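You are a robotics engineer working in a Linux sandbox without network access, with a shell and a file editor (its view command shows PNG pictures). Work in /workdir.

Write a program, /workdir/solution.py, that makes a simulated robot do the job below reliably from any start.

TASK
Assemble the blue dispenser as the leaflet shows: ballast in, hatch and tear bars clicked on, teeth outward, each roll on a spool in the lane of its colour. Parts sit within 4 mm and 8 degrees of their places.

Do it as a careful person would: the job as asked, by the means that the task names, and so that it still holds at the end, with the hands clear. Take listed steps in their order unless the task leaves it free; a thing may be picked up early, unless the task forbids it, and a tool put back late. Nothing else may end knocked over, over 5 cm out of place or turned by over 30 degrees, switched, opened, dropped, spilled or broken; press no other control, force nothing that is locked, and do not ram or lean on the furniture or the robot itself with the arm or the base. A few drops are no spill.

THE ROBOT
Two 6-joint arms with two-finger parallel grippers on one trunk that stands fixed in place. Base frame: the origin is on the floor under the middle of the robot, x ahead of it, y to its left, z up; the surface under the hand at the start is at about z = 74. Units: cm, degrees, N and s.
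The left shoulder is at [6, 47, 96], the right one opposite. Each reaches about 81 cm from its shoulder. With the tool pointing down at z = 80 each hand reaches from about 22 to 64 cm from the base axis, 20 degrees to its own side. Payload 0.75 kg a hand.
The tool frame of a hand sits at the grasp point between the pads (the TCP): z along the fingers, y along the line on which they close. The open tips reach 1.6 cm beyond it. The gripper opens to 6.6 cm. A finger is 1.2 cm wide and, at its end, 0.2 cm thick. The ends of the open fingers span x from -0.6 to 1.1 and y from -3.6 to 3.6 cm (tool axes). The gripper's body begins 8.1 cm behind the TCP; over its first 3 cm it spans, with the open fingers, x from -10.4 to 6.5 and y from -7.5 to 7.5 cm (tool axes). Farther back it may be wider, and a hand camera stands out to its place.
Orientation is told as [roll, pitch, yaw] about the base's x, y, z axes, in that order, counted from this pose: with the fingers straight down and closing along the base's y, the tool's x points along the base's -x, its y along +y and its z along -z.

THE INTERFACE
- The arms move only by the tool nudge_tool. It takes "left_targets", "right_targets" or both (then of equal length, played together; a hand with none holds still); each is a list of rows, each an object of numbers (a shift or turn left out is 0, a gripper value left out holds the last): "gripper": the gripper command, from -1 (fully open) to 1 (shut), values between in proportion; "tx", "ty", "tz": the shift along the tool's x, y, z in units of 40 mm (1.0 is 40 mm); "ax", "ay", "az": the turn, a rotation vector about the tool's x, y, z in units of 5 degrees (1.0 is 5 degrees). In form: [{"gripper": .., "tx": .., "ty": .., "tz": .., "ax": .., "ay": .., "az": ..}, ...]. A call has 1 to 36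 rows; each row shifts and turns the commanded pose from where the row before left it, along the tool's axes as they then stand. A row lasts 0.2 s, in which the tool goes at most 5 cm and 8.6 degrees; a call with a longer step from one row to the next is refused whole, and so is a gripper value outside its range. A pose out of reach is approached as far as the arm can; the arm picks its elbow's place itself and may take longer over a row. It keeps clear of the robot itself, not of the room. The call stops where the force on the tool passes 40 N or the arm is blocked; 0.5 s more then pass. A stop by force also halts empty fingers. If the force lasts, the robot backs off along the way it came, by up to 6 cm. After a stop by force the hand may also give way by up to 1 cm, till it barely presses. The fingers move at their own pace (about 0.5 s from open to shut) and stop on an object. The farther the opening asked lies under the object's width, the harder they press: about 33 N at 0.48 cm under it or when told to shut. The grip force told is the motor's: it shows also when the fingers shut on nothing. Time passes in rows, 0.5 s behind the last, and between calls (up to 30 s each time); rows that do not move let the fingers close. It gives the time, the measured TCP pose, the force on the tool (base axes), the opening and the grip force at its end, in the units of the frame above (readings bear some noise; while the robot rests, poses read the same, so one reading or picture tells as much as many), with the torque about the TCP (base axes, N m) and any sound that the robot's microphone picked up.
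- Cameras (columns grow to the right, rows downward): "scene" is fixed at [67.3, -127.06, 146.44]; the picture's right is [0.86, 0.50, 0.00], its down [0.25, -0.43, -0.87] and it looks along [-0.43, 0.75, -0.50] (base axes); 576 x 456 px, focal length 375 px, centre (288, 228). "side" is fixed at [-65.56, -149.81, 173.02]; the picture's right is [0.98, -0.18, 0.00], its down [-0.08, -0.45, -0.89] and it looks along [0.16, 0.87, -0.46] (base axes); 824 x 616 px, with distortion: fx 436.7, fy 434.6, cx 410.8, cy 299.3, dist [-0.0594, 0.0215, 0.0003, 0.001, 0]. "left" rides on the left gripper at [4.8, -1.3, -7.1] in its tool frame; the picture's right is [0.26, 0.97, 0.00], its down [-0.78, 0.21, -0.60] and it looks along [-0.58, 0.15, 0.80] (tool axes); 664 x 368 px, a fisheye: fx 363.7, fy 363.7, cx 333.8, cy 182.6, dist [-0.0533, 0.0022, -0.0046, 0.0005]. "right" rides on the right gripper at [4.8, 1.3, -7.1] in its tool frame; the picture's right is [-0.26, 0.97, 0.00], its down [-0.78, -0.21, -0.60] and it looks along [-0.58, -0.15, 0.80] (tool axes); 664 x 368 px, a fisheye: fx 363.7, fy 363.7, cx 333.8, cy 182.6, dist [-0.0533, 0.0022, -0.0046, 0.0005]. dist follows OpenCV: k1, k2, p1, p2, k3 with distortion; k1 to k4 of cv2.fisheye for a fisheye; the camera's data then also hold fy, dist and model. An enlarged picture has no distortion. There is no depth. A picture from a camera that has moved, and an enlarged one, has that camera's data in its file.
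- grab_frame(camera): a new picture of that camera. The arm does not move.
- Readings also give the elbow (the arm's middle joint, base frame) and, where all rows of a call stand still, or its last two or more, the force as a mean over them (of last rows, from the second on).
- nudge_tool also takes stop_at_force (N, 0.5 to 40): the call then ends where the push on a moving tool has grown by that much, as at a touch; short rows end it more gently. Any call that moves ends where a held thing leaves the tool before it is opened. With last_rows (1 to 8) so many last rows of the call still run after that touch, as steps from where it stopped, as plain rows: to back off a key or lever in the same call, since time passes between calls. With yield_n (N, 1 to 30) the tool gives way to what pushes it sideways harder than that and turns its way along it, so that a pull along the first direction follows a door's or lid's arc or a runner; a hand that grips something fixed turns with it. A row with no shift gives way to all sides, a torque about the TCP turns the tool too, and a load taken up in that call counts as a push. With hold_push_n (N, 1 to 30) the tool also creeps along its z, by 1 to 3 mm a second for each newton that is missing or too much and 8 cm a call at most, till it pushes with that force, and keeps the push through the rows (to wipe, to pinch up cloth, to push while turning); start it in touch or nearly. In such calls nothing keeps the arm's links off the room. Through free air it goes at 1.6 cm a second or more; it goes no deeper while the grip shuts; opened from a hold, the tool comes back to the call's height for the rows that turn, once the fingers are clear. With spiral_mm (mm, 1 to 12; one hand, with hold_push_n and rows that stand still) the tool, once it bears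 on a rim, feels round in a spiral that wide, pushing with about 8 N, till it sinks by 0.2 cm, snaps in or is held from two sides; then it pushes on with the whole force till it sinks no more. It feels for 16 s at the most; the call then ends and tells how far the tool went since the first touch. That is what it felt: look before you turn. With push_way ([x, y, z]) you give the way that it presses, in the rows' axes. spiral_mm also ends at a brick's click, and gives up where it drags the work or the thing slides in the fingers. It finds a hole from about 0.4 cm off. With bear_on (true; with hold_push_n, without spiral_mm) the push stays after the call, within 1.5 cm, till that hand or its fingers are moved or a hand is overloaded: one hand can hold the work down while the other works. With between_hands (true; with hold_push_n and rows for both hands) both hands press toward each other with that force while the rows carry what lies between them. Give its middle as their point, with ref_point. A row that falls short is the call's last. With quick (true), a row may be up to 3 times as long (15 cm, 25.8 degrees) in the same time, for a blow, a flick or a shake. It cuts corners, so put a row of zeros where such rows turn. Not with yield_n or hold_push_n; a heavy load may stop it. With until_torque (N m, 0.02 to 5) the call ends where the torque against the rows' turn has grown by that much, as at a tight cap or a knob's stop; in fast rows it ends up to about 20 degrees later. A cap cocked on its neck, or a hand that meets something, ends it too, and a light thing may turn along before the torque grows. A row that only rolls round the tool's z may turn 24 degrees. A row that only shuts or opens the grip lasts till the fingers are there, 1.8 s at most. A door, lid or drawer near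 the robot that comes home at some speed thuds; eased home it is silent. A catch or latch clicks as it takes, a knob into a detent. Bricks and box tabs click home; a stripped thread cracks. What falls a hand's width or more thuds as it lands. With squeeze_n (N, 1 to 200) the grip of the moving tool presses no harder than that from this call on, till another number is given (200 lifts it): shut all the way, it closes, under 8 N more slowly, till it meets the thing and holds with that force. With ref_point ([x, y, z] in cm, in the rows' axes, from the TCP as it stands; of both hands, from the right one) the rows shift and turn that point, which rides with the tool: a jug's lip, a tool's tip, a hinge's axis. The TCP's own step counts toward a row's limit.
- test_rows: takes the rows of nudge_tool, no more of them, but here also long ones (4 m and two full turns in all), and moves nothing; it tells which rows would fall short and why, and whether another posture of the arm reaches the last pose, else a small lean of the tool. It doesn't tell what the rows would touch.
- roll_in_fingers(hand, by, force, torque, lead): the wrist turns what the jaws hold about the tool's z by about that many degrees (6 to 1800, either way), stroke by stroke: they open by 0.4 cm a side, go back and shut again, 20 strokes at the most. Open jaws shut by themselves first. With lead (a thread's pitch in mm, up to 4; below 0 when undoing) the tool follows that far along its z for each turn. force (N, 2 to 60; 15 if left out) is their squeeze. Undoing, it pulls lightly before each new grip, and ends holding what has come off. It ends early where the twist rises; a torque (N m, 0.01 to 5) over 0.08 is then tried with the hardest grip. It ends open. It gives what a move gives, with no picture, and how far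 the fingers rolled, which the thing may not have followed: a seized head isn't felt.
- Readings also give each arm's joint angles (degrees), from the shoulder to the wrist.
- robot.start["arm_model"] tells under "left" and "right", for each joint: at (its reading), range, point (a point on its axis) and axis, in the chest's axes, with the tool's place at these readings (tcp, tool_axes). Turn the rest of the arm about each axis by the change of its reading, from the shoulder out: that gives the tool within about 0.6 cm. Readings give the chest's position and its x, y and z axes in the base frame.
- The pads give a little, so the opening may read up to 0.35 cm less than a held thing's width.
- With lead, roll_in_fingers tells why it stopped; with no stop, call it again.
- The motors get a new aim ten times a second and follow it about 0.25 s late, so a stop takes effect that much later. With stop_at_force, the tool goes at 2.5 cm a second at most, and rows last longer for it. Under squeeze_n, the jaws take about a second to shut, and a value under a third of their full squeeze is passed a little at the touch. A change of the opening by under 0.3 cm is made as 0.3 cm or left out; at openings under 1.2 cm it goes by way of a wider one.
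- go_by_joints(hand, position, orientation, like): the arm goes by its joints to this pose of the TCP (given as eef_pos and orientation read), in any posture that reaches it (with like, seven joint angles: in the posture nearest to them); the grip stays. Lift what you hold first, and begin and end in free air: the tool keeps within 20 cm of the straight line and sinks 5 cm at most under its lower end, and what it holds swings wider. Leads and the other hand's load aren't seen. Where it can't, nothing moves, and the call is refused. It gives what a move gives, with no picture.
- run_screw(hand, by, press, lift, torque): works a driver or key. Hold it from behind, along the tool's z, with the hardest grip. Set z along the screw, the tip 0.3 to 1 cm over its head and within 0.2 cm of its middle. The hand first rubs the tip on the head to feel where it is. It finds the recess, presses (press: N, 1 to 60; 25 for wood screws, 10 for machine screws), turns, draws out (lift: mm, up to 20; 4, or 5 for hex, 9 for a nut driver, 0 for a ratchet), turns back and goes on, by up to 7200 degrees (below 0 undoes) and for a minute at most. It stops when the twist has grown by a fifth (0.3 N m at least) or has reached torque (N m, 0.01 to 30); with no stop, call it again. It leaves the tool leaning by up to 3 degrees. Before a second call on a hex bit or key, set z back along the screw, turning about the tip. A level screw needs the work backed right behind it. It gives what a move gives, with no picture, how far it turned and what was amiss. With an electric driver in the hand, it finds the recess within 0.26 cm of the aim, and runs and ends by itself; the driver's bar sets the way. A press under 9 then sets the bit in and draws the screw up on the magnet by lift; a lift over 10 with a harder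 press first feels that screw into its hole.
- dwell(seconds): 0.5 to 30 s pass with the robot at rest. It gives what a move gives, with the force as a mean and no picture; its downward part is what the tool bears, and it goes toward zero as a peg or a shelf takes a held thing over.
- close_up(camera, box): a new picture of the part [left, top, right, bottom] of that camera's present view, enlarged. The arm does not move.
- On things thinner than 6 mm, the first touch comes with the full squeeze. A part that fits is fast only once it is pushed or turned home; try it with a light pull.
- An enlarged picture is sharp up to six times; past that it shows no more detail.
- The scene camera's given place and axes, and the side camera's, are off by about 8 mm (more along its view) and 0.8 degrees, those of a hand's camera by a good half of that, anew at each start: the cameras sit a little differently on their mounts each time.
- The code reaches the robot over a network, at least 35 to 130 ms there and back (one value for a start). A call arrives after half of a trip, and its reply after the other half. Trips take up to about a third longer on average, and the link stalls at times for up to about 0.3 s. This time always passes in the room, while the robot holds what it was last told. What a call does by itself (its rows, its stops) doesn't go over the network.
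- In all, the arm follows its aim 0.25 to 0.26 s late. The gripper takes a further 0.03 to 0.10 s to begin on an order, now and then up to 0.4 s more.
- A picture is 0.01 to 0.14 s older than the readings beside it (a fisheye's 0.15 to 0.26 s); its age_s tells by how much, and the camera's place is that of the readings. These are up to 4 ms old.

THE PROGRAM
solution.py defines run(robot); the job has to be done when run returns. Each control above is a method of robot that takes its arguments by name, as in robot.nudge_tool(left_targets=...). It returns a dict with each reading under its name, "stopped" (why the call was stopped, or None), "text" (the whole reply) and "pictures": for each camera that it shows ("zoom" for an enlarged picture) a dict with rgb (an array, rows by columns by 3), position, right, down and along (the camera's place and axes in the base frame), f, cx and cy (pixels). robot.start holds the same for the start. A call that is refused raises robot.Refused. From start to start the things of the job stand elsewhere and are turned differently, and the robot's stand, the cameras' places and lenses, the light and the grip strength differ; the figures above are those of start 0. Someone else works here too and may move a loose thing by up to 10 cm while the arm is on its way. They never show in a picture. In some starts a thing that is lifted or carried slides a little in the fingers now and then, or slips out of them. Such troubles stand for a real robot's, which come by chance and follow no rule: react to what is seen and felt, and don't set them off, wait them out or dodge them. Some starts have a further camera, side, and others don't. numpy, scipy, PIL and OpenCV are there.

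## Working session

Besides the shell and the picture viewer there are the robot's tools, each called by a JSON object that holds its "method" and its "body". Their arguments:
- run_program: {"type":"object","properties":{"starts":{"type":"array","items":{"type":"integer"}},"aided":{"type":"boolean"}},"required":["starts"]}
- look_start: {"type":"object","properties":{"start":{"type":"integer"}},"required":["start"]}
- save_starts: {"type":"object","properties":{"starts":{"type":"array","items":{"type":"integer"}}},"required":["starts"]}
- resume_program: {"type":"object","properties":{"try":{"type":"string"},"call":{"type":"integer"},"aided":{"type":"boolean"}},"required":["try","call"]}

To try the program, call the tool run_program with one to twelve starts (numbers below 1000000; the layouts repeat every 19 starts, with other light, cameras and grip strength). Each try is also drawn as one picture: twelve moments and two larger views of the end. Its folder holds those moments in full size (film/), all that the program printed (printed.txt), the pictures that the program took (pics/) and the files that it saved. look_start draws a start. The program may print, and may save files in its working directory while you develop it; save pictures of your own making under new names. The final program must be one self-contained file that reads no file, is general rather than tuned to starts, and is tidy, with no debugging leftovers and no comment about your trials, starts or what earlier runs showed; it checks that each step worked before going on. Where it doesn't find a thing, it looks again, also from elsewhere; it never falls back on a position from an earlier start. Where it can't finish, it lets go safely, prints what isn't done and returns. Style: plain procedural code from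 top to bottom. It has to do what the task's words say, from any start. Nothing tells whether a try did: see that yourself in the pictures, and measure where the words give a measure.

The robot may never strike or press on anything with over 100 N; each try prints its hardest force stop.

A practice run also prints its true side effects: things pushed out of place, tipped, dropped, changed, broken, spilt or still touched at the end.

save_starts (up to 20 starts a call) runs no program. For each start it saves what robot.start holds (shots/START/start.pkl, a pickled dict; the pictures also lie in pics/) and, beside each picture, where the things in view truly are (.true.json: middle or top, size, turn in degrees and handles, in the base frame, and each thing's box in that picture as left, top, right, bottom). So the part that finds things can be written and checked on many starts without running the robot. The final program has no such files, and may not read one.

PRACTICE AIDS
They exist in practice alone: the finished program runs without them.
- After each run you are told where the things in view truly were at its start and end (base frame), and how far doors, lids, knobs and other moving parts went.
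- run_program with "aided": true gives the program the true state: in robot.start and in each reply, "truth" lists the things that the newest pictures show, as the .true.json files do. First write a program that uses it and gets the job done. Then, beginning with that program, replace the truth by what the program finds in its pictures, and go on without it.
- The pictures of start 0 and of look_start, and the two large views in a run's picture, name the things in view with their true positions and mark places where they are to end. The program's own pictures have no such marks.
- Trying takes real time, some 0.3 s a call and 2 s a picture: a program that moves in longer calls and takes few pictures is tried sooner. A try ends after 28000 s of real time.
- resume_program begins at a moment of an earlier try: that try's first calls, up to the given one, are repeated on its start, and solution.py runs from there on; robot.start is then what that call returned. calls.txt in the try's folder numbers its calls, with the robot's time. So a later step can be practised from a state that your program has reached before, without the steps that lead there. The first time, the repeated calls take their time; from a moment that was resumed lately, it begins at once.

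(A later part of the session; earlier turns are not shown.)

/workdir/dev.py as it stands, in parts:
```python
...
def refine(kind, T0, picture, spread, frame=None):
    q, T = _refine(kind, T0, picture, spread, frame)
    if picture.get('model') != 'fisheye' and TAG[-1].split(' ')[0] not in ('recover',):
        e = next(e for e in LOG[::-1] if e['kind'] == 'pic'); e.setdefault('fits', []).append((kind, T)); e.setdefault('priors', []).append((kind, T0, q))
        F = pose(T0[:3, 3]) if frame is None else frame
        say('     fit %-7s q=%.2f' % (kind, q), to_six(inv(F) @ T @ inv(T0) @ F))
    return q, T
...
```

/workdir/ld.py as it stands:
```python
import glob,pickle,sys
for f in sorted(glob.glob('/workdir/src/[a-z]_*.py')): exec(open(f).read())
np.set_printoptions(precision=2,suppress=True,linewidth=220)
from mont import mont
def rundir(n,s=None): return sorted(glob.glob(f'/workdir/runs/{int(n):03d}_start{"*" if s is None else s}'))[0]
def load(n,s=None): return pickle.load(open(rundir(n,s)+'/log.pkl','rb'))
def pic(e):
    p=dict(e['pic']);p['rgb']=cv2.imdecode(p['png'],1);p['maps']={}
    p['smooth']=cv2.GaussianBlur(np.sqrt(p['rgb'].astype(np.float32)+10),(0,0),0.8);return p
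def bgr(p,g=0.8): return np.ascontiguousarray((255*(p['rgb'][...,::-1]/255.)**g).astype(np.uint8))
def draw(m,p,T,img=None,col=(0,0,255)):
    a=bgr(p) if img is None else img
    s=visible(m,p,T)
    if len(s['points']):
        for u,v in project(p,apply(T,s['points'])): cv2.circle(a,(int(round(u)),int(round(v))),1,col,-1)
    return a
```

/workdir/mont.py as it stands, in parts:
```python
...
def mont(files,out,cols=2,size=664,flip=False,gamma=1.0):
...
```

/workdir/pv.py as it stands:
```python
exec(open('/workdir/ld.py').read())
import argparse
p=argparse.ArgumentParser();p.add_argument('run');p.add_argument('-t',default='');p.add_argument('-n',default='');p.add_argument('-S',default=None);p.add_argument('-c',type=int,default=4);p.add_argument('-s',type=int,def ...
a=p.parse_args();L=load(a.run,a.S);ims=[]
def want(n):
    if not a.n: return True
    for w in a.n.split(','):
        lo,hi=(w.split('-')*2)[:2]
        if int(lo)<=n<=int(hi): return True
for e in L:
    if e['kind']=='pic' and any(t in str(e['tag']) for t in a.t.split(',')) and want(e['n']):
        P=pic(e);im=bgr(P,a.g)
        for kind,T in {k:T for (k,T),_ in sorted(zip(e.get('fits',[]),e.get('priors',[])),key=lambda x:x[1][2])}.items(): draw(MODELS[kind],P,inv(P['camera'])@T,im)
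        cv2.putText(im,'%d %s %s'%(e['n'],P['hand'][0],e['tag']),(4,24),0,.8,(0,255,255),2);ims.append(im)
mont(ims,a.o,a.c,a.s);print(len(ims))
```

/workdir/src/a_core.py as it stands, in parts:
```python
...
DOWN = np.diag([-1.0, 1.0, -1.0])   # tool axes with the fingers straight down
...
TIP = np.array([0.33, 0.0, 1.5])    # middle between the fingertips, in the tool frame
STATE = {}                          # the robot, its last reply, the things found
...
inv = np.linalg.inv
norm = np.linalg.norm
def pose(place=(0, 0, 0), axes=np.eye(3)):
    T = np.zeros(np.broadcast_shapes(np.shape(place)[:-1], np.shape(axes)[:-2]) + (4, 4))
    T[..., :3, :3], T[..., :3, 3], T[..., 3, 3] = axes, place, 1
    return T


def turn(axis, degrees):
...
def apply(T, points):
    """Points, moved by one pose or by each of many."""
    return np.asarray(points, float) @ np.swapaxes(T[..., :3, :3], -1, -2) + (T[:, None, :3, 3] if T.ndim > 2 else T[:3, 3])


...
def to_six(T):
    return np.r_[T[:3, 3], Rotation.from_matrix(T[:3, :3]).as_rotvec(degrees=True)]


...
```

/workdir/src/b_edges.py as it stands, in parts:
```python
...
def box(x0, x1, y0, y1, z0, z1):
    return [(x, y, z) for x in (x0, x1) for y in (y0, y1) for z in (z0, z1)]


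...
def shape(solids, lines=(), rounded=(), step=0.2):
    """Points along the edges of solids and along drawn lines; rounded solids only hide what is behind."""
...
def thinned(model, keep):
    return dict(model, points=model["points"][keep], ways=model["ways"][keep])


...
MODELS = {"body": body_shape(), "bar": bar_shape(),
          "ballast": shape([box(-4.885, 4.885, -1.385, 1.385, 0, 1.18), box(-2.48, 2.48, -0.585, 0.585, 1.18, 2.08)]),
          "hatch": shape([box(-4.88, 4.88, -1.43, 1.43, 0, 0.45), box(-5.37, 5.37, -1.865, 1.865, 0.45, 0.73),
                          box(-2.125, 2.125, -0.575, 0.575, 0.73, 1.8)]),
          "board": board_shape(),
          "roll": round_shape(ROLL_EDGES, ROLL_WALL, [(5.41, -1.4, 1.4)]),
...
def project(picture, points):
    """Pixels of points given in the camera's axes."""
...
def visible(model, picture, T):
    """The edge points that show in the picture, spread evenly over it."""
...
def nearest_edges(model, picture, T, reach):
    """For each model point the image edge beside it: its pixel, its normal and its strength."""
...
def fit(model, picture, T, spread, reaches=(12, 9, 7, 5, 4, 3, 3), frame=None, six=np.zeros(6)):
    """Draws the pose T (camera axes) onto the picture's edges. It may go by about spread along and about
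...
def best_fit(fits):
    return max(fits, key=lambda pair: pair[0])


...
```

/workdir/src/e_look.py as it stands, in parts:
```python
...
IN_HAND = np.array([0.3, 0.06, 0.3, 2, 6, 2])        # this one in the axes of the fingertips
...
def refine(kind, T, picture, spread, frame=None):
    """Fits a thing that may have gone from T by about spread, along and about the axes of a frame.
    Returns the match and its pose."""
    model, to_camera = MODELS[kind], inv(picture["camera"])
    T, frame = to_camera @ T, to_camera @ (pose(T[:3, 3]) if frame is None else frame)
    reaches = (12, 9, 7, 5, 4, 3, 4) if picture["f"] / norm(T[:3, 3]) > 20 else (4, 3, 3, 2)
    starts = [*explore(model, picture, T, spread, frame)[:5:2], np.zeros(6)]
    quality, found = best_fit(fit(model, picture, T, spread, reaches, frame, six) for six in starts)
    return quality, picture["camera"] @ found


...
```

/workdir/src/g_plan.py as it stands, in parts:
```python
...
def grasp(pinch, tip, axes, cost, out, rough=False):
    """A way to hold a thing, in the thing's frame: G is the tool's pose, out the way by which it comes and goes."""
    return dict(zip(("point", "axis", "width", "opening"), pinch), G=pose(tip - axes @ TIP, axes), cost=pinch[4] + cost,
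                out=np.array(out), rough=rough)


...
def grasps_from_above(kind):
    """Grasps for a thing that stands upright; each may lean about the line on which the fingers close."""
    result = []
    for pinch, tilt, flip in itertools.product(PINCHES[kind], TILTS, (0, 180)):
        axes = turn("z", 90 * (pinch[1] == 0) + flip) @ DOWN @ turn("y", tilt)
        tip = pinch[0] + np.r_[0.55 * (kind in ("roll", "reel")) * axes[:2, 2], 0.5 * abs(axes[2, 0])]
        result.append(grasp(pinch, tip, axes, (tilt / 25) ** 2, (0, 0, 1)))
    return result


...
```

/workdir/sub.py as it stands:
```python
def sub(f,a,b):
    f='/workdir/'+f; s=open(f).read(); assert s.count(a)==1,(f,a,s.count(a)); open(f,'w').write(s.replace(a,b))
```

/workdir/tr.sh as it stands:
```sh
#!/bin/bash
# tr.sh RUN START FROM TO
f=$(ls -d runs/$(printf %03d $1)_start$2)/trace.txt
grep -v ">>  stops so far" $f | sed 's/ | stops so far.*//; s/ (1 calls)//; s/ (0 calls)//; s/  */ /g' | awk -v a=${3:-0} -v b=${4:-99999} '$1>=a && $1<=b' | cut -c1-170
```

```bash
cd /workdir && cat > t9.py <<'E'
exec(open('/workdir/ld.py').read())
STATE['random']=np.random.default_rng(0)
s=sys.argv[1];L=load(25,s);ims=[]
for n in map(int,sys.argv[2:]):
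    e=next(e for e in L if e['kind']=='pic' and e['n']==n);P=pic(e)
    T0=[T for k,T in e['fits'] if k=='bar'][-1];tips=e['tool']@pose(TIP);C=inv(P['camera'])
    print(n,'in hand',to_six(inv(tips)@T0@pose((0,0,.55),DOWN))[:3],'tilt %.1f'%np.degrees(np.arccos(abs((inv(tips)@T0)[2,2]))))
    res=[]
    for sw in range(-21,22,3):
        F=pose(apply(T0,(0,-.3,1.11)),tips[:3,:3])
        T=F@pose(axes=turn('y',sw))@inv(F)@T0
        q,Tf=fit(MODELS['bar'],P,C@T,np.array([.3,.3,.3,2,.01,2]),(12,9,7,5,4,3,4),C@F)
        seen=visible(MODELS['bar'],P,Tf);f,nm,st=nearest_edges(seen,P,Tf,4);m=((f-project(P,apply(Tf,seen['points'])))*nm).sum(1)
        res.append((q,sw,Tf));print('   %3d q %.2f n %d sum %.0f rms %.2f'%(sw,q,len(st),q*len(st),np.sqrt(np.average(m**2,weights=st+1e-9))),apply(inv(tips)@P['camera']@Tf,(0,0,.55)))
    im=bgr(P,1.0);c=project(P,apply(C@T0,(0,-.3,.8)));r=int(2.4*P['f']/norm((C@T0)[:3,3]))
    im=cv2.getRectSubPix(im,(2*r,2*r),tuple(map(float,c)));ims.append(cv2.resize(im,(800,800),interpolation=cv2.INTER_CUBIC))
mont(ims,'v/a.png',2,800)
E
python3 t9.py 4 188 196 198 222
```

```text
188 in hand [-0.48 -0.01 -0.02] tilt 26.4
   -21 q 0.37 n 106 sum 39 rms 1.45 [-0.72 -0.02 -0.07]
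   -18 q 0.37 n 139 sum 51 rms 1.80 [-0.67 -0.01 -0.04]
   -15 q 0.49 n 137 sum 68 rms 1.83 [-0.62  0.01 -0.02]
   -12 q 0.60 n 136 sum 81 rms 1.46 [-0.62  0.02  0.03]
    -9 q 0.69 n 154 sum 106 rms 0.94 [-0.61  0.    0.05]
    -6 q 0.75 n 134 sum 101 rms 1.10 [-0.58 -0.    0.05]
    -3 q 0.76 n 135 sum 103 rms 1.02 [-0.54 -0.    0.03]
     0 q 0.79 n 158 sum 124 rms 1.00 [-0.48 -0.01 -0.02]
     3 q 0.67 n 144 sum 97 rms 1.06 [-0.42 -0.01 -0.07]
     6 q 0.69 n 151 sum 104 rms 0.97 [-0.35 -0.01 -0.14]
     9 q 0.70 n 161 sum 114 rms 1.00 [-0.26  0.01 -0.25]
    12 q 0.58 n 149 sum 86 rms 1.63 [-0.21 -0.03 -0.27]
    15 q 0.38 n 150 sum 57 rms 1.12 [-0.33 -0.02  0.06]
    18 q 0.30 n 146 sum 44 rms 1.15 [-0.25  0.   -0.01]
    21 q 0.29 n 154 sum 45 rms 1.57 [-0.14 -0.02 -0.15]
196 in hand [-0.46 -0.01 -0.05] tilt 26.3
   -21 q 0.66 n 103 sum 68 rms 1.47 [-0.62  0.04 -0.06]
   -18 q 0.57 n 136 sum 78 rms 1.33 [-0.64  0.    0.02]
   -15 q 0.65 n 131 sum 85 rms 1.05 [-0.61  0.01 -0.02]
   -12 q 0.67 n 137 sum 92 rms 0.84 [-0.6   0.01  0.01]
    -9 q 0.59 n 155 sum 91 rms 0.72 [-0.58  0.01  0.02]
    -6 q 0.70 n 132 sum 92 rms 0.60 [-0.55 -0.    0.01]
    -3 q 0.72 n 137 sum 99 rms 0.59 [-0.51 -0.   -0.01]
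     0 q 0.78 n 163 sum 128 rms 0.42 [-0.46 -0.01 -0.05]
     3 q 0.75 n 144 sum 108 rms 1.52 [-0.4  -0.01 -0.11]
     6 q 0.77 n 149 sum 114 rms 0.55 [-0.33 -0.01 -0.17]
     9 q 0.75 n 158 sum 118 rms 1.16 [-0.24  0.01 -0.27]
    12 q 0.92 n 157 sum 144 rms 0.99 [-0.2   0.   -0.32]
    15 q 0.74 n 149 sum 110 rms 0.73 [-0.23 -0.02 -0.3 ]
    18 q 0.53 n 162 sum 85 rms 1.87 [-0.06 -0.02 -0.46]
    21 q 0.58 n 163 sum 94 rms 1.42 [-0.09 -0.02 -0.5 ]
198 in hand [-0.28 -0.01 -0.28] tilt 25.7
   -21 q 0.60 n 103 sum 62 rms 1.04 [-0.49 -0.01 -0.18]
   -18 q 0.55 n 137 sum 76 rms 1.25 [-0.48 -0.   -0.17]
   -15 q 0.57 n 138 sum 79 rms 1.40 [-0.42  0.04 -0.26]
   -12 q 0.49 n 162 sum 79 rms 1.51 [-0.44 -0.01 -0.17]
    -9 q 0.50 n 162 sum 81 rms 1.06 [-0.41 -0.01 -0.19]
    -6 q 0.66 n 143 sum 94 rms 0.79 [-0.37 -0.01 -0.21]
    -3 q 0.77 n 146 sum 112 rms 0.62 [-0.33 -0.01 -0.24]
     0 q 1.00 n 134 sum 134 rms 0.52 [-0.28 -0.01 -0.28]
     3 q 0.91 n 155 sum 141 rms 0.90 [-0.19  0.01 -0.39]
     6 q 0.81 n 153 sum 125 rms 1.15 [-0.15 -0.01 -0.43]
     9 q 0.69 n 162 sum 112 rms 1.31 [-0.07 -0.02 -0.49]
    12 q 0.68 n 166 sum 113 rms 0.96 [-0.13 -0.02 -0.46]
    15 q 0.51 n 162 sum 83 rms 1.67 [ 0.11 -0.03 -0.67]
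    18 q 0.43 n 158 sum 68 rms 1.30 [-0.01 -0.02 -0.34]
    21 q 0.43 n 157 sum 68 rms 1.21 [ 0.05 -0.02 -0.37]
222 in hand [-0.25 -0.01 -0.32] tilt 25.7
   -21 q 0.61 n 104 sum 63 rms 0.95 [-0.46 -0.01 -0.21]
   -18 q 0.53 n 139 sum 73 rms 1.24 [-0.45 -0.   -0.21]
   -15 q 0.57 n 137 sum 77 rms 1.42 [-0.43 -0.   -0.2 ]
   -12 q 0.49 n 162 sum 79 rms 1.59 [-0.41 -0.   -0.2 ]
    -9 q 0.51 n 160 sum 81 rms 1.13 [-0.38 -0.   -0.22]
    -6 q 0.64 n 144 sum 92 rms 0.85 [-0.34 -0.01 -0.24]
    -3 q 0.76 n 143 sum 109 rms 0.67 [-0.29  0.   -0.29]
     0 q 0.99 n 135 sum 134 rms 0.57 [-0.24 -0.   -0.33]
     3 q 0.92 n 152 sum 140 rms 0.79 [-0.17  0.01 -0.41]
     6 q 0.71 n 156 sum 111 rms 1.16 [-0.1  -0.02 -0.45]
     9 q 0.71 n 156 sum 110 rms 1.62 [-0.11 -0.01 -0.47]
    12 q 0.71 n 160 sum 113 rms 0.92 [-0.11 -0.02 -0.48]
    15 q 0.42 n 162 sum 69 rms 1.61 [ 0.02 -0.02 -0.46]
    18 q 0.40 n 155 sum 61 rms 1.43 [ 0.   -0.02 -0.34]
    21 q 0.42 n 160 sum 67 rms 1.22 [ 0.08 -0.02 -0.4 ]
```

View /workdir/v/a.png

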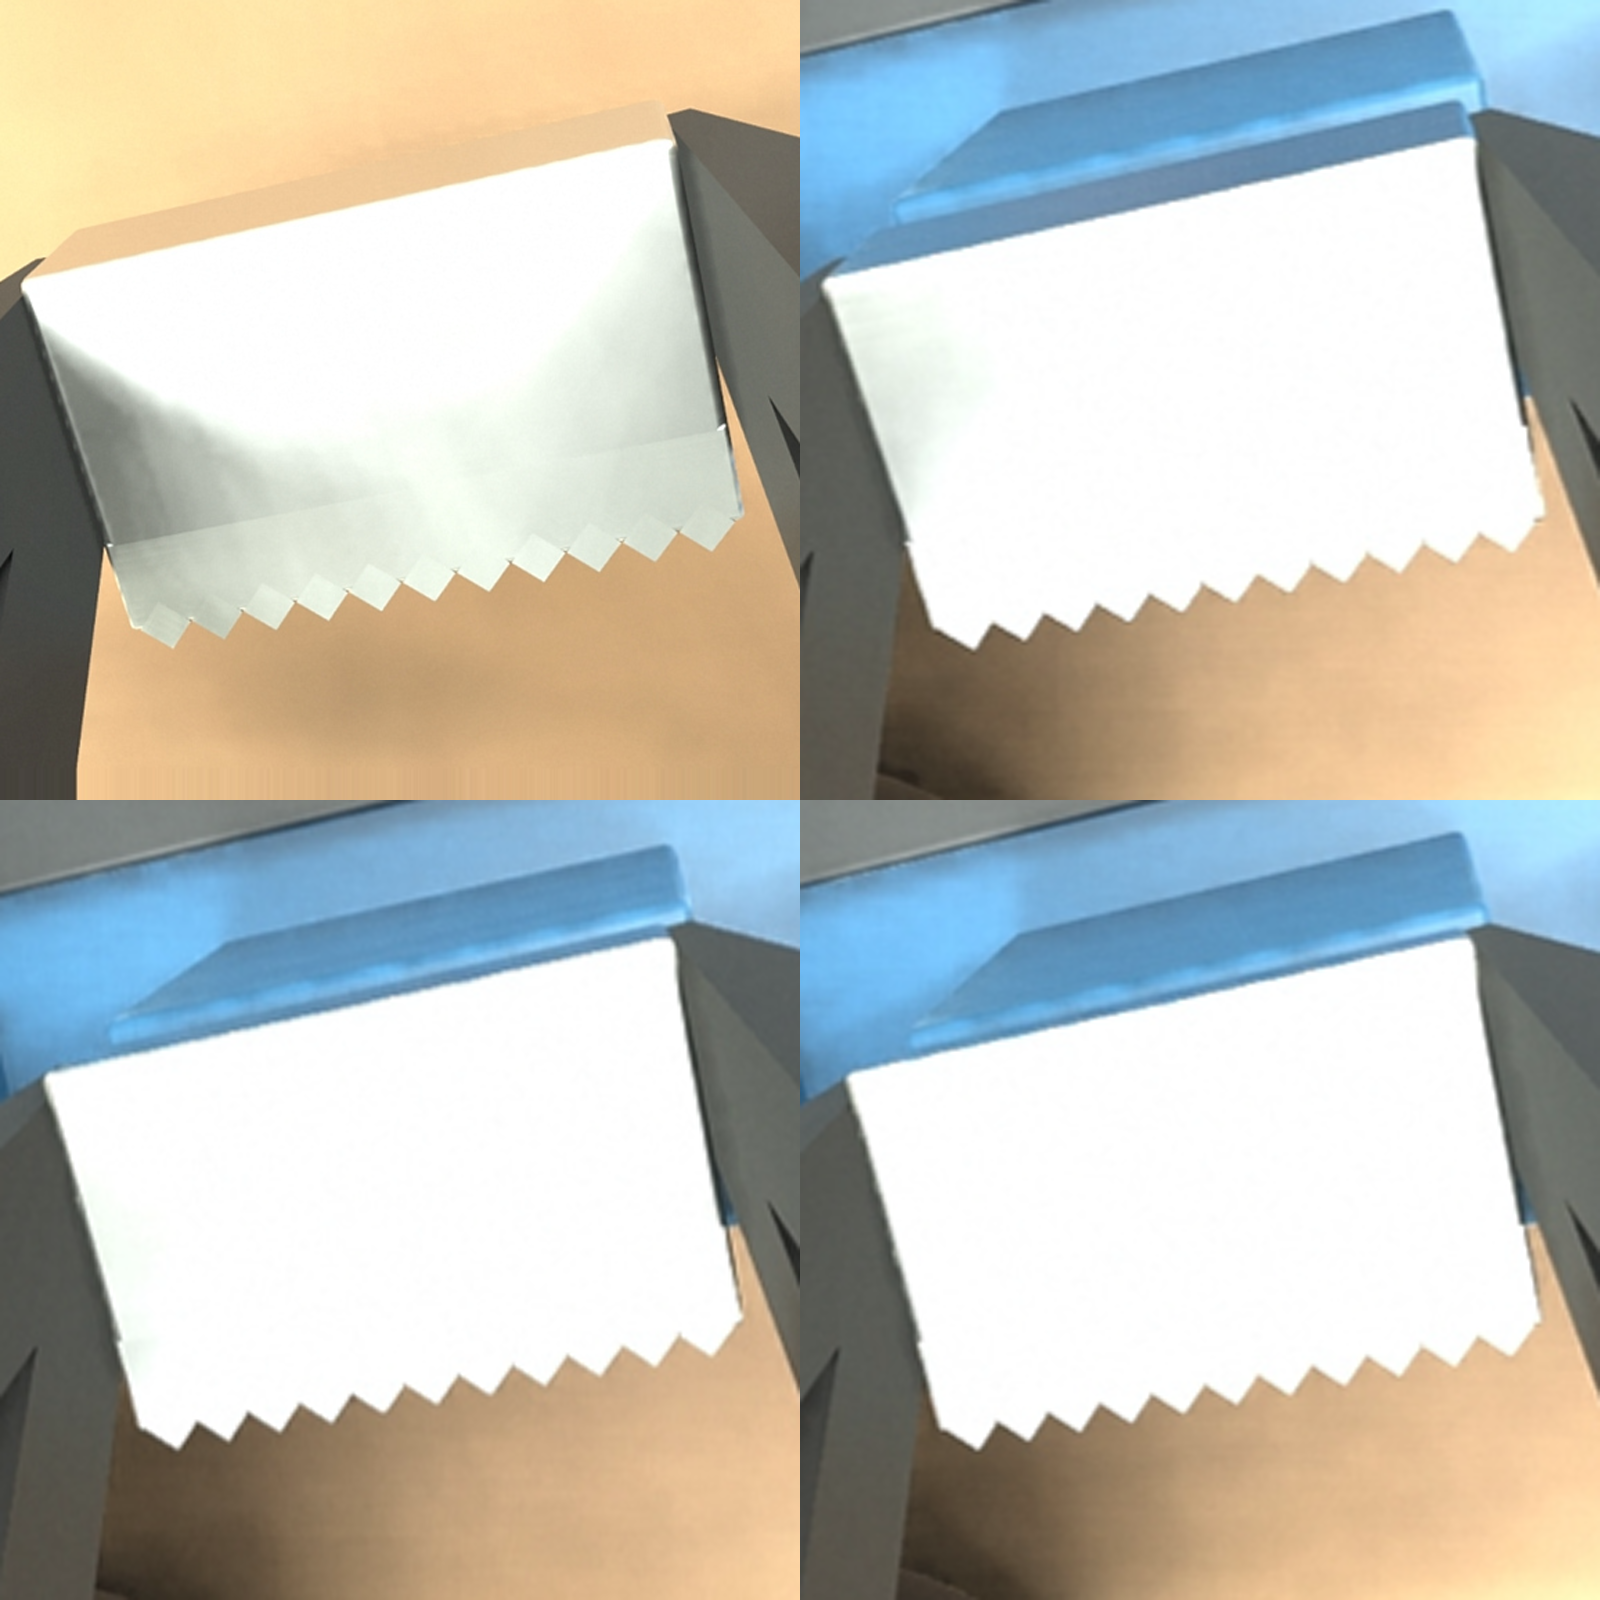

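```bash
cd /workdir && cat > t9.py <<'E'
exec(open('/workdir/ld.py').read())
STATE['random']=np.random.default_rng(0)
def bar2(e,b=0.785,drop=False):
    teeth = [(0.1505 * (i - 11), -1.395 if i % 2 else -1.245, 1.11) for i in range(23)]
    block = box(-1.695, 1.695, -0.785, 0.785, 0, 1.11)
    model = shape([block, box(-1.695, 1.695, -1.23, -0.785, 0.91, 1.11)], list(zip(teeth, teeth[1:])), step=0.1)
    m=thinned(model, np.abs(model["points"][:, 1] + 1.23) > 1e-3);p=m['points']
    k=(p[:,2]>1.1)&(np.abs(p[:,0])>1.69)&(p[:,1]>-.785);p[k,0]*=e/1.695
    k2=(p[:,2]>1.1)&(p[:,1]>.78);p[k2,1]=b
    return thinned(m,~k) if drop else m
V={'old':MODELS['bar'],'1.65':bar2(1.65),'1.635':bar2(1.635),'drop':bar2(1.65,drop=True)}
R={k:[] for k in V}
for run in (24,25):
  for d in sorted(glob.glob('runs/%03d_start*'%run)):
    s=d.split('start')[1];L=load(run,s)
    for e in L:
        if e['kind']=='pic' and e['tag']=='take bar' and any(k=='bar' and h for k,T,h in e['things']) and e.get('priors'):
            P=pic(e);T0=e['priors'][0][1];tips=e['tool']@pose(TIP);out=''
            view=(inv(T0)@P['camera'])[:3,3]-(0,0,1.1)
            for k,m in V.items():
                MODELS['x']=m;q,T=refine('x',T0,P,IN_HAND,tips);six=to_six(inv(tips)@T@inv(T0)@tips);R[k].append(np.r_[q,six]);out+=' | %.2f %5.2f %5.2f %5.1f'%(q,six[0],six[2],six[4])
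            print(run,s,e['n'],'view %3.0f'%np.degrees(np.arctan2(view[1],view[2])),out)
for k in V: print(k,np.median(R[k],0),np.median(np.abs(R[k]),0),np.mean(np.abs(R[k]),0))
E
python3 t9.py
```

```text
24 0 130 view  17  | 0.69  0.00 -0.04  -0.2 | 0.78  0.00 -0.04  -0.2 | 0.64  0.02 -0.06  -0.1 | 0.75 -0.00 -0.03  -0.2
24 10 140 view  31  | 0.94  0.03 -0.04  -0.1 | 0.91  0.04 -0.06   0.0 | 0.78  0.03 -0.05  -0.1 | 0.95  0.03 -0.05  -0.1
24 3 128 view -25  | 0.87 -0.04 -0.01   0.2 | 0.88 -0.02 -0.04   0.6 | 0.82  0.00 -0.07   1.0 | 0.98 -0.03 -0.03   0.5
24 3 159 view -26  | 0.88 -0.06 -0.01   0.1 | 0.84 -0.05 -0.02   0.1 | 0.79 -0.04 -0.03   0.2 | 0.97 -0.05 -0.02   0.2
24 3 187 view   2  | 0.68 -0.00  0.02   2.4 | 0.82 -0.00 -0.16  -5.2 | 0.88  0.02 -0.23  -3.3 | 0.95 -0.01 -0.09  -3.0
24 7 200 view  16  | 0.79 -0.30  0.27 -10.8 | 0.79 -0.00 -0.01  -0.2 | 0.71  0.01 -0.04  -0.2 | 0.82 -0.30  0.26 -10.8
24 8 159 view -30  | 0.90 -0.01  0.03  -0.2 | 0.84  0.03 -0.03   0.6 | 0.79  0.05 -0.06   0.8 | 0.93  0.01 -0.01   0.3
24 8 185 view  29  | 0.62 -0.12  0.06  -1.2 | 0.70 -0.06 -0.03   1.9 | 0.58  0.00 -0.11   0.9 | 0.70 -0.07 -0.02   1.8
24 8 219 view  29  | 0.77 -0.12 -0.01  -0.9 | 0.82 -0.10 -0.05   1.6 | 0.74 -0.12 -0.01  -0.9 | 0.89 -0.12 -0.01  -0.9
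24 9 128 view -28  | 0.90 -0.02 -0.01   0.3 | 0.84 -0.01 -0.03   0.4 | 0.76  0.03 -0.09   1.1 | 0.94 -0.00 -0.03   0.5
24 9 153 view -69  | 0.78 -0.27  0.11  -0.3 | 0.76 -0.28  0.12  -0.4 | 0.72 -0.27  0.11  -0.2 | 0.74 -0.32  0.20  -0.3
24 9 201 view  42  | 0.79 -0.05 -0.03   0.6 | 0.66 -0.09  0.06  -1.9 | 0.70 -0.05 -0.03   0.6 | 0.83 -0.05 -0.03   0.6
25 0 135 view  16  | 0.71  0.01 -0.02   0.0 | 0.80  0.01 -0.02  -0.0 | 0.69  0.03 -0.06   0.0 | 0.76  0.01 -0.02  -0.0
25 0 167 view  16  | 0.77 -0.05 -0.10  -0.5 | 0.78 -0.04 -0.11  -0.3 | 0.68 -0.05 -0.09  -0.3 | 0.78 -0.35  0.18 -11.3
25 0 195 view -31  | 0.76 -0.04  0.02  -1.4 | 0.69  0.06 -0.11   1.0 | 0.68  0.03 -0.07   0.7 | 0.78 -0.01 -0.02  -1.0
25 1 159 view -30  | 0.93 -0.01 -0.01   0.5 | 0.87 -0.02 -0.00   0.3 | 0.79 -0.01 -0.02   0.4 | 0.96 -0.02  0.00   0.2
25 1 183 view  29  | 0.84  0.03 -0.01   1.7 | 0.87  0.03 -0.00   1.7 | 0.78  0.03 -0.01   1.7 | 0.88  0.03 -0.00   1.7
25 1 200 view -48  | 0.75 -0.03  0.01   0.1 | 0.67 -0.03  0.00   0.2 | 0.64 -0.03 -0.00   0.2 | 0.73 -0.04  0.02   0.0
25 1 231 view -44  | 0.69 -0.20  0.10  -1.3 | 0.73 -0.16 -0.02  -1.4 | 0.60 -0.18  0.04  -1.4 | 0.73 -0.18  0.04  -1.4
25 1 249 view -47  | 0.74 -0.09 -0.03  -0.1 | 0.72 -0.07 -0.05  -0.2 | 0.66 -0.07 -0.05  -0.2 | 0.74 -0.09 -0.03  -0.1
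25 10 132 view -46  | 0.69 -0.05 -0.08  -0.1 | 0.65  0.01 -0.17   0.4 | 0.61 -0.03 -0.10  -0.0 | 0.70 -0.04 -0.08  -0.1
25 10 169 view -31  | 0.79 -0.02 -0.02   0.5 | 0.71  0.02 -0.08   1.0 | 0.67 -0.00 -0.04   0.6 | 0.79 -0.01 -0.03   0.5
25 10 184 view   2  | 0.67 -0.04  0.02  -2.6 | 0.69  0.06 -0.07   2.6 | 0.64  0.08 -0.08   2.7 | 0.72  0.06 -0.06   2.6
25 10 261 view -12  | 0.59  0.04  0.04  -1.8 | 0.64  0.09 -0.01   1.3 | 0.59  0.11 -0.06   2.6 | 0.63  0.07  0.03   0.0
25 11 124 view -29  | 0.92  0.02 -0.03   0.6 | 0.84  0.02 -0.03   0.4 | 0.80  0.05 -0.07   1.0 | 0.96  0.02 -0.03   0.5
25 11 158 view  -2  | 0.70  0.25  0.00   2.1 | 0.64  0.24 -0.06  -2.8 | 0.60  0.26 -0.15  -4.8 | 0.68  0.25  0.00   2.3
25 11 183 view -30  | 0.85  0.02 -0.12   0.1 | 0.84  0.05 -0.16   0.5 | 0.74  0.02 -0.13   0.1 | 0.94  0.01 -0.11   0.1
25 11 201 view  66  | 0.85 -0.13  0.17  -0.8 | 0.82 -0.07  0.04   0.5 | 0.79 -0.07  0.05   0.5 | 0.91 -0.08  0.05   0.4
25 14 180 view -47  | 0.73 -0.07 -0.04  -0.3 | 0.58 -0.03 -0.09   0.0 | 0.56 -0.02 -0.11   0.2 | 0.69 -0.03 -0.09  -0.0
25 14 211 view  27  | 0.84  0.00 -0.10  -1.8 | 0.86  0.01 -0.11  -1.8 | 0.78 -0.00 -0.08  -1.7 | 0.90  0.00 -0.11  -1.8
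25 14 238 view -18  | 0.54 -0.12  0.22  -0.5 | 0.57 -0.16  0.28  -1.7 | 0.49 -0.18  0.31  -2.2 | 0.49 -0.12  0.22  -0.9
25 15 154 view  28  | 0.74 -0.02 -0.01  -0.3 | 0.74 -0.01 -0.03   1.6 | 0.65 -0.02 -0.02  -1.2 | 0.75 -0.02 -0.03   1.6
25 15 184 view  43  | 0.78  0.01 -0.04   0.5 | 0.78  0.01 -0.05   0.6 | 0.69  0.02 -0.05   0.5 | 0.82  0.01 -0.04   0.5
25 15 208 view   0  | 0.66  0.04 -0.02   3.5 | 0.67  0.07 -0.22  -0.5 | 0.61  0.04 -0.17  -4.6 | 0.59  0.05 -0.02   3.9
25 16 135 view  19  | 0.71 -0.32  0.29 -13.9 | 0.77  0.05 -0.06   0.4 | 0.76  0.06 -0.08   0.7 | 0.73  0.05 -0.07   0.5
25 16 160 view -33  | 0.83 -0.01 -0.00   0.4 | 0.79  0.00 -0.01   0.5 | 0.74  0.01 -0.02   0.6 | 0.84 -0.00 -0.01   0.5
25 16 185 view  18  | 0.68 -0.34  0.25 -13.0 | 0.74 -0.01 -0.02  -1.5 | 0.75  0.01 -0.05  -1.5 | 0.79 -0.37  0.29 -11.1
25 18 179 view  29  | 0.82 -0.02 -0.01  -0.8 | 0.86  0.01 -0.06   1.8 | 0.72 -0.02 -0.01  -0.8 | 0.86 -0.02 -0.01  -0.8
25 18 227 view  13  | 0.81 -0.03 -0.02  -0.3 | 0.88 -0.02 -0.03  -0.2 | 0.77 -0.01 -0.05  -0.2 | 0.85 -0.03 -0.03  -0.3
25 18 255 view  28  | 0.76 -0.01 -0.09   1.3 | 0.81 -0.01 -0.09   1.3 | 0.67 -0.01 -0.09   1.3 | 0.75 -0.02 -0.07  -0.2
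25 18 274 view -59  | 0.76 -0.11 -0.11  -0.0 | 0.70 -0.07 -0.22  -1.1 | 0.60 -0.03 -0.22   0.3 | 0.71 -0.06 -0.18   0.1
25 4 144 view  30  | 0.89 -0.15  0.01  -1.2 | 0.89 -0.14  0.01  -1.1 | 0.80 -0.14  0.01  -1.1 | 0.93 -0.14  0.01  -1.2
25 4 188 view  17  | 0.78 -0.32  0.29 -11.8 | 0.83  0.03 -0.06  -0.7 | 0.71  0.01 -0.02  -0.8 | 0.83 -0.32  0.29 -11.8
25 5 133 view  44  | 0.84 -0.00  0.02   0.6 | 0.86  0.01 -0.00   0.7 | 0.75  0.00  0.01   0.7 | 0.85 -0.00  0.02   0.6
25 5 172 view  45  | 0.89  0.01  0.07  -3.2 | 0.92  0.07 -0.04  -0.3 | 0.78  0.07 -0.03  -0.4 | 0.93  0.07 -0.03  -0.4
25 5 225 view -64  | 0.61 -0.27  0.14   0.2 | 0.68 -0.24  0.10  -1.3 | 0.61 -0.28  0.17  -1.3 | 0.67 -0.31  0.21  -1.4
25 5 243 view  57  | 0.89 -0.02  0.06  -0.5 | 0.91  0.03 -0.04   0.6 | 0.77 -0.01  0.04  -0.4 | 0.92  0.02 -0.02   0.5
25 7 166 view  16  | 0.82 -0.30  0.27 -10.7 | 0.84 -0.00 -0.00  -0.2 | 0.74  0.01 -0.04  -0.1 | 0.83 -0.30  0.27 -10.7
25 7 212 view -31  | 0.88 -0.00 -0.01  -1.8 | 0.72  0.06 -0.08   0.9 | 0.74  0.02 -0.04  -1.4 | 0.91  0.00 -0.02  -1.6
25 7 229 view -28  | 0.86  0.02 -0.04  -0.2 | 0.81  0.03 -0.05   0.0 | 0.76  0.04 -0.06  -0.1 | 0.93  0.01 -0.02  -0.4
25 7 262 view  47  | 0.80 -0.05  0.03   0.4 | 0.73 -0.01 -0.02   0.8 | 0.74 -0.03  0.01   0.6 | 0.81 -0.05  0.02   0.5
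25 7 278 view -43  | 0.68  0.03 -0.09   0.0 | 0.61  0.06 -0.14   0.3 | 0.59  0.04 -0.10   0.0 | 0.70  0.03 -0.09  -0.1
old [ 0.78 -0.02  0.01 -0.01  0.   -0.19 -0.13] [0.78 0.04 0.01 0.04 0.46 0.53 0.29] [0.78 0.08 0.02 0.07 0.5  1.9  0.47]
1.65 [ 0.79 -0.    0.01 -0.04  0.05  0.21 -0.02] [0.79 0.03 0.01 0.05 0.52 0.6  0.28] [0.77 0.05 0.02 0.07 0.63 0.92 0.46]
1.635 [ 0.72  0.    0.01 -0.05  0.18 -0.    0.05] [0.72 0.03 0.02 0.05 0.51 0.63 0.41] [0.71 0.05 0.02 0.07 0.68 0.95 0.54]
drop [ 0.82 -0.02  0.01 -0.02  0.12 -0.02 -0.07] [0.82 0.04 0.01 0.03 0.43 0.52 0.22] [0.81 0.08 0.01 0.07 0.48 1.78 0.33]
```

```bash
cd /workdir && python3 - <<'E'
from sub import sub
sub('src/b_edges.py','''list(zip(teeth, teeth[1:])), step=0.1)
''','''list(zip(teeth, teeth[1:])), step=0.1)
    x, y, z = model["points"].T
    x[(np.abs(x) > 1.69) & (y > -0.785) & (z > 1.1)] *= 0.977      # the block's ends are bevelled
''')
sub('src/b_edges.py','''np.abs(model["points"][:, 1] + 1.23) > 1e-3''','''np.abs(y + 1.23) > 1e-3''')
sub('src/e_look.py','''    quality, found = best_fit(fit(model, picture, T, spread, reaches, frame, six) for six in starts)
''','''    fits = [fit(model, picture, T, spread, reaches, frame, six) for six in starts]
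    quality, found = max(fits, key=lambda pair: pair[0] - 0.012 * norm(to_six(inv(frame) @ pair[1] @ inv(T) @ frame) / spread) ** 2)
''')
sub('src/g_plan.py','''        result.append(grasp(pinch, tip, axes, (tilt / 25) ** 2, (0, 0, 1)))''','''        hard_to_measure = kind == "bar" and 0 < tilt < 45
        result.append(grasp(pinch, tip, axes, (tilt / 25) ** 2 + 2 * hard_to_measure, (0, 0, 1)))''')
E
for s in 7 14 1 17 10 15 16; do echo "== $s"; ./tr.sh 25 $s | grep "=====\|!!\|>> stop\|thud\|pop" | cut -c1-110; done
```

```text
== 7
 66 ===== fit_ballast real 450 clock 152.9
 109 ===== fit_hatch real 587 clock 263.1
 156 ===== fit_bar real 723 clock 356.0
 182 >> stopped in row 4 (right hand): the force on the tool passed its limit at 40 N (the readings are from a
 200 ===== fit_bar real 897 clock 431.4
 251 ===== fit_bar real 1061 clock 528.6
 292 ===== fit_roll real 1213 clock 610.9
 388 ===== fit_roll real 1644 clock 833.8
 469 ===== fit_roll real 2009 clock 1015.2
 521 !! push_home the spool is not where it was
 521 !! slip_on the spool is not where it was
== 14
 66 ===== fit_ballast real 440 clock 144.1
 68 !! take the ballast is not where it was
 141 ===== fit_hatch real 670 clock 309.7
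 171 ===== fit_bar real 752 clock 359.2
 198 ===== fit_bar real 850 clock 407.4
 227 ===== fit_bar real 946 clock 457.4
 253 ===== fit_roll real 1035 clock 507.5
 349 ===== fit_roll real 1432 clock 705.7
 534 ===== fit_roll real 2295 clock 1093.7
 604 !! see_seat the body is not where it was
 604 !! line_up the body is not where it was
 639 !! see_seat the body is not where it was
 639 !! line_up the body is not where it was
== 1
 66 ===== fit_ballast real 447 clock 144.1
 120 ===== fit_hatch real 630 clock 274.6
 150 ===== fit_bar real 718 clock 328.1
 174 ===== fit_bar real 809 clock 371.3
 222 ===== fit_bar real 957 clock 454.8
 266 ===== fit_roll real 1111 clock 538.3
 436 ===== fit_roll real 1833 clock 872.0
 650 ===== fit_roll real 2745 clock 1323.5
== 17
 65 ===== fit_ballast real 438 clock 138.3
 67 !! take the ballast is not where it was
 122 ===== fit_hatch real 622 clock 272.9
== 10
 66 ===== fit_ballast real 454 clock 146.5
 88 ===== fit_hatch real 535 clock 214.9
 115 >> stopped in row 10 (right hand): the force on the tool passed its limit at 40 N (the readings are from 
 121 ===== fit_bar real 631 clock 273.9
 159 ===== fit_bar real 765 clock 339.9
 218 ===== fit_bar real 965 clock 444.5
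 221 !! take the bar is not where it was
 277 ===== fit_roll real 1137 clock 559.7
 419 ===== fit_roll real 1758 clock 841.4
 514 ===== fit_roll real 2143 clock 1016.2
== 15
 65 ===== fit_ballast real 442 clock 142.4
 98 ===== fit_hatch real 553 clock 228.2
 145 ===== fit_bar real 692 clock 321.6
 175 ===== fit_bar real 807 clock 376.5
 198 ===== fit_bar real 883 clock 416.9
 231 ===== fit_roll real 997 clock 476.9
 311 ===== fit_roll real 1370 clock 661.7
 384 ===== fit_roll real 1667 clock 809.6
 417 >> stopped in row 6 (left hand): the held thing left the tool; the commanded pose is now the measured one
 417 !! take the roll slipped out of the fingers
 417 !! slip_on the roll slipped out of the fingers
== 16
 65 ===== fit_ballast real 442 clock 134.3
 93 ===== fit_hatch real 538 clock 210.0
 123 ===== fit_bar real 623 clock 266.6
 151 ===== fit_bar real 722 clock 314.8
 177 ===== fit_bar real 815 clock 362.6
 305 ===== fit_roll real 1379 clock 594.8
 400 ===== fit_roll real 1848 clock 819.1
 482 ===== fit_roll real 2183 clock 998.2
```

```bash
cd /workdir && ./tr.sh 25 7 469 560 | grep -v "settle" | cut -c1-200 | tail -42; python3 pv.py 25 -S 7 -n 495-521 -c 3 -s 520
```

```text
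 491 press 1/8 [0.07 0.1 0.05] ang 0.4 F [-0.9, -0.2, 5.5]
 491 let_go spool 1.40
 494 fit spool q=0.76 [ 0.06 -0.04 -0.07 0.07 -0.14 -0. ]
 494 slip_on roll
 494 plan (0.81 (0.41 left w1.5/t0 24) place 0)
 494 take roll (0.41 left w1.5/t0 24)
 496 fit roll q=0.93 [-0.16 0.1 -0.04 -0.03 -0.08 -0.01]
 500 seize 1.48 (4 calls)
 502 fit pinched roll q=0.92 [-0.07 0.04 0.01 -0.12 -0.02 -0.11]
 502 plan (-7.59 (0 left w1.5/t0 None) place 7)
 502 peek roll spool [0. 0. 0.] 3.50
 504 fit pinched roll q=0.94 [-0.03 0.04 0.01 -0.13 0.21 0.28]
 504 fit spool q=0.71 [ 0. -0. -0.13 -0.05 -0.32 -0.01]
 504 see_seat [-1.13 -1.62 5.16] ang 0.6
 506 fit pinched roll q=0.96 [-0.01 0.04 -0. -0.16 0.05 0.39]
 512 wiggle [0.05 0.3 1.7 ] ang 0.3
 512 dip 1.58: [0.05 0.3 1.7 ] ang 0.3 (2 calls)
 512 let_go roll 1.20
 514 push_home left roll spool
 515 fit roll q=0.47 [ 0.1 0.47 0.42 1.04 1.52 -0.04]
 515 fit roll q=0.48 [ 0.1 0.49 -0.24 2.24 1.42 -0.01]
 515 fit roll q=0.48 [ 0.09 0.46 -0.88 1.34 1.57 -1.1 ]
 515 fit roll q=0.93 [ 0.17 0.13 -0.27 -12. -5.87 0. ]
 515 fit roll q=0.93 [ 0.17 0.13 -0.96 -12.05 -5.79 0.6 ]
 515 fit spool q=0.81 [ 0.34 -0.19 -0.06 0.14 -0.03 -0.01]
 515 poke .
 521 fit roll q=0.48 [ 0.88 0.14 -0.21 -0.21 -8.97 0.01]
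 521 fit roll q=0.49 [ 0.6 -0.01 -0.72 4.74 -12.65 -0.03]
 521 fit roll q=0.38 [-0.11 -0.3 -0.05 5.74 -0.6 -0.01]
 521 fit roll q=0.37 [-0.5 -0.02 -0.27 7.69 -5.43 -0. ]
 521 fit roll q=0.29 [ 0.76 -0.22 -0.45 -0.48 -3.31 0.19]
 521 fit spool q=0.40 [0.88 0.21 0.1 0.18 0.03 0.01]
 521 fit spool q=0.38 [ 1.01 0.03 0.05 -0.08 -0.04 -0.69]
 521 !! push_home the spool is not where it was
 521 !! slip_on the spool is not where it was
 521 CHECKPOINT
 521 recover
 521 take_survey .
 552 take_stock body[53,5] reel[57,5] reel[57,11] board[41,21] hatch[48,5] ballast[48,5] bar[44,-1] bar[44,5] bar[44,10]
 552 CHECKPOINT
 552 recover
 552 take_survey .
6
```

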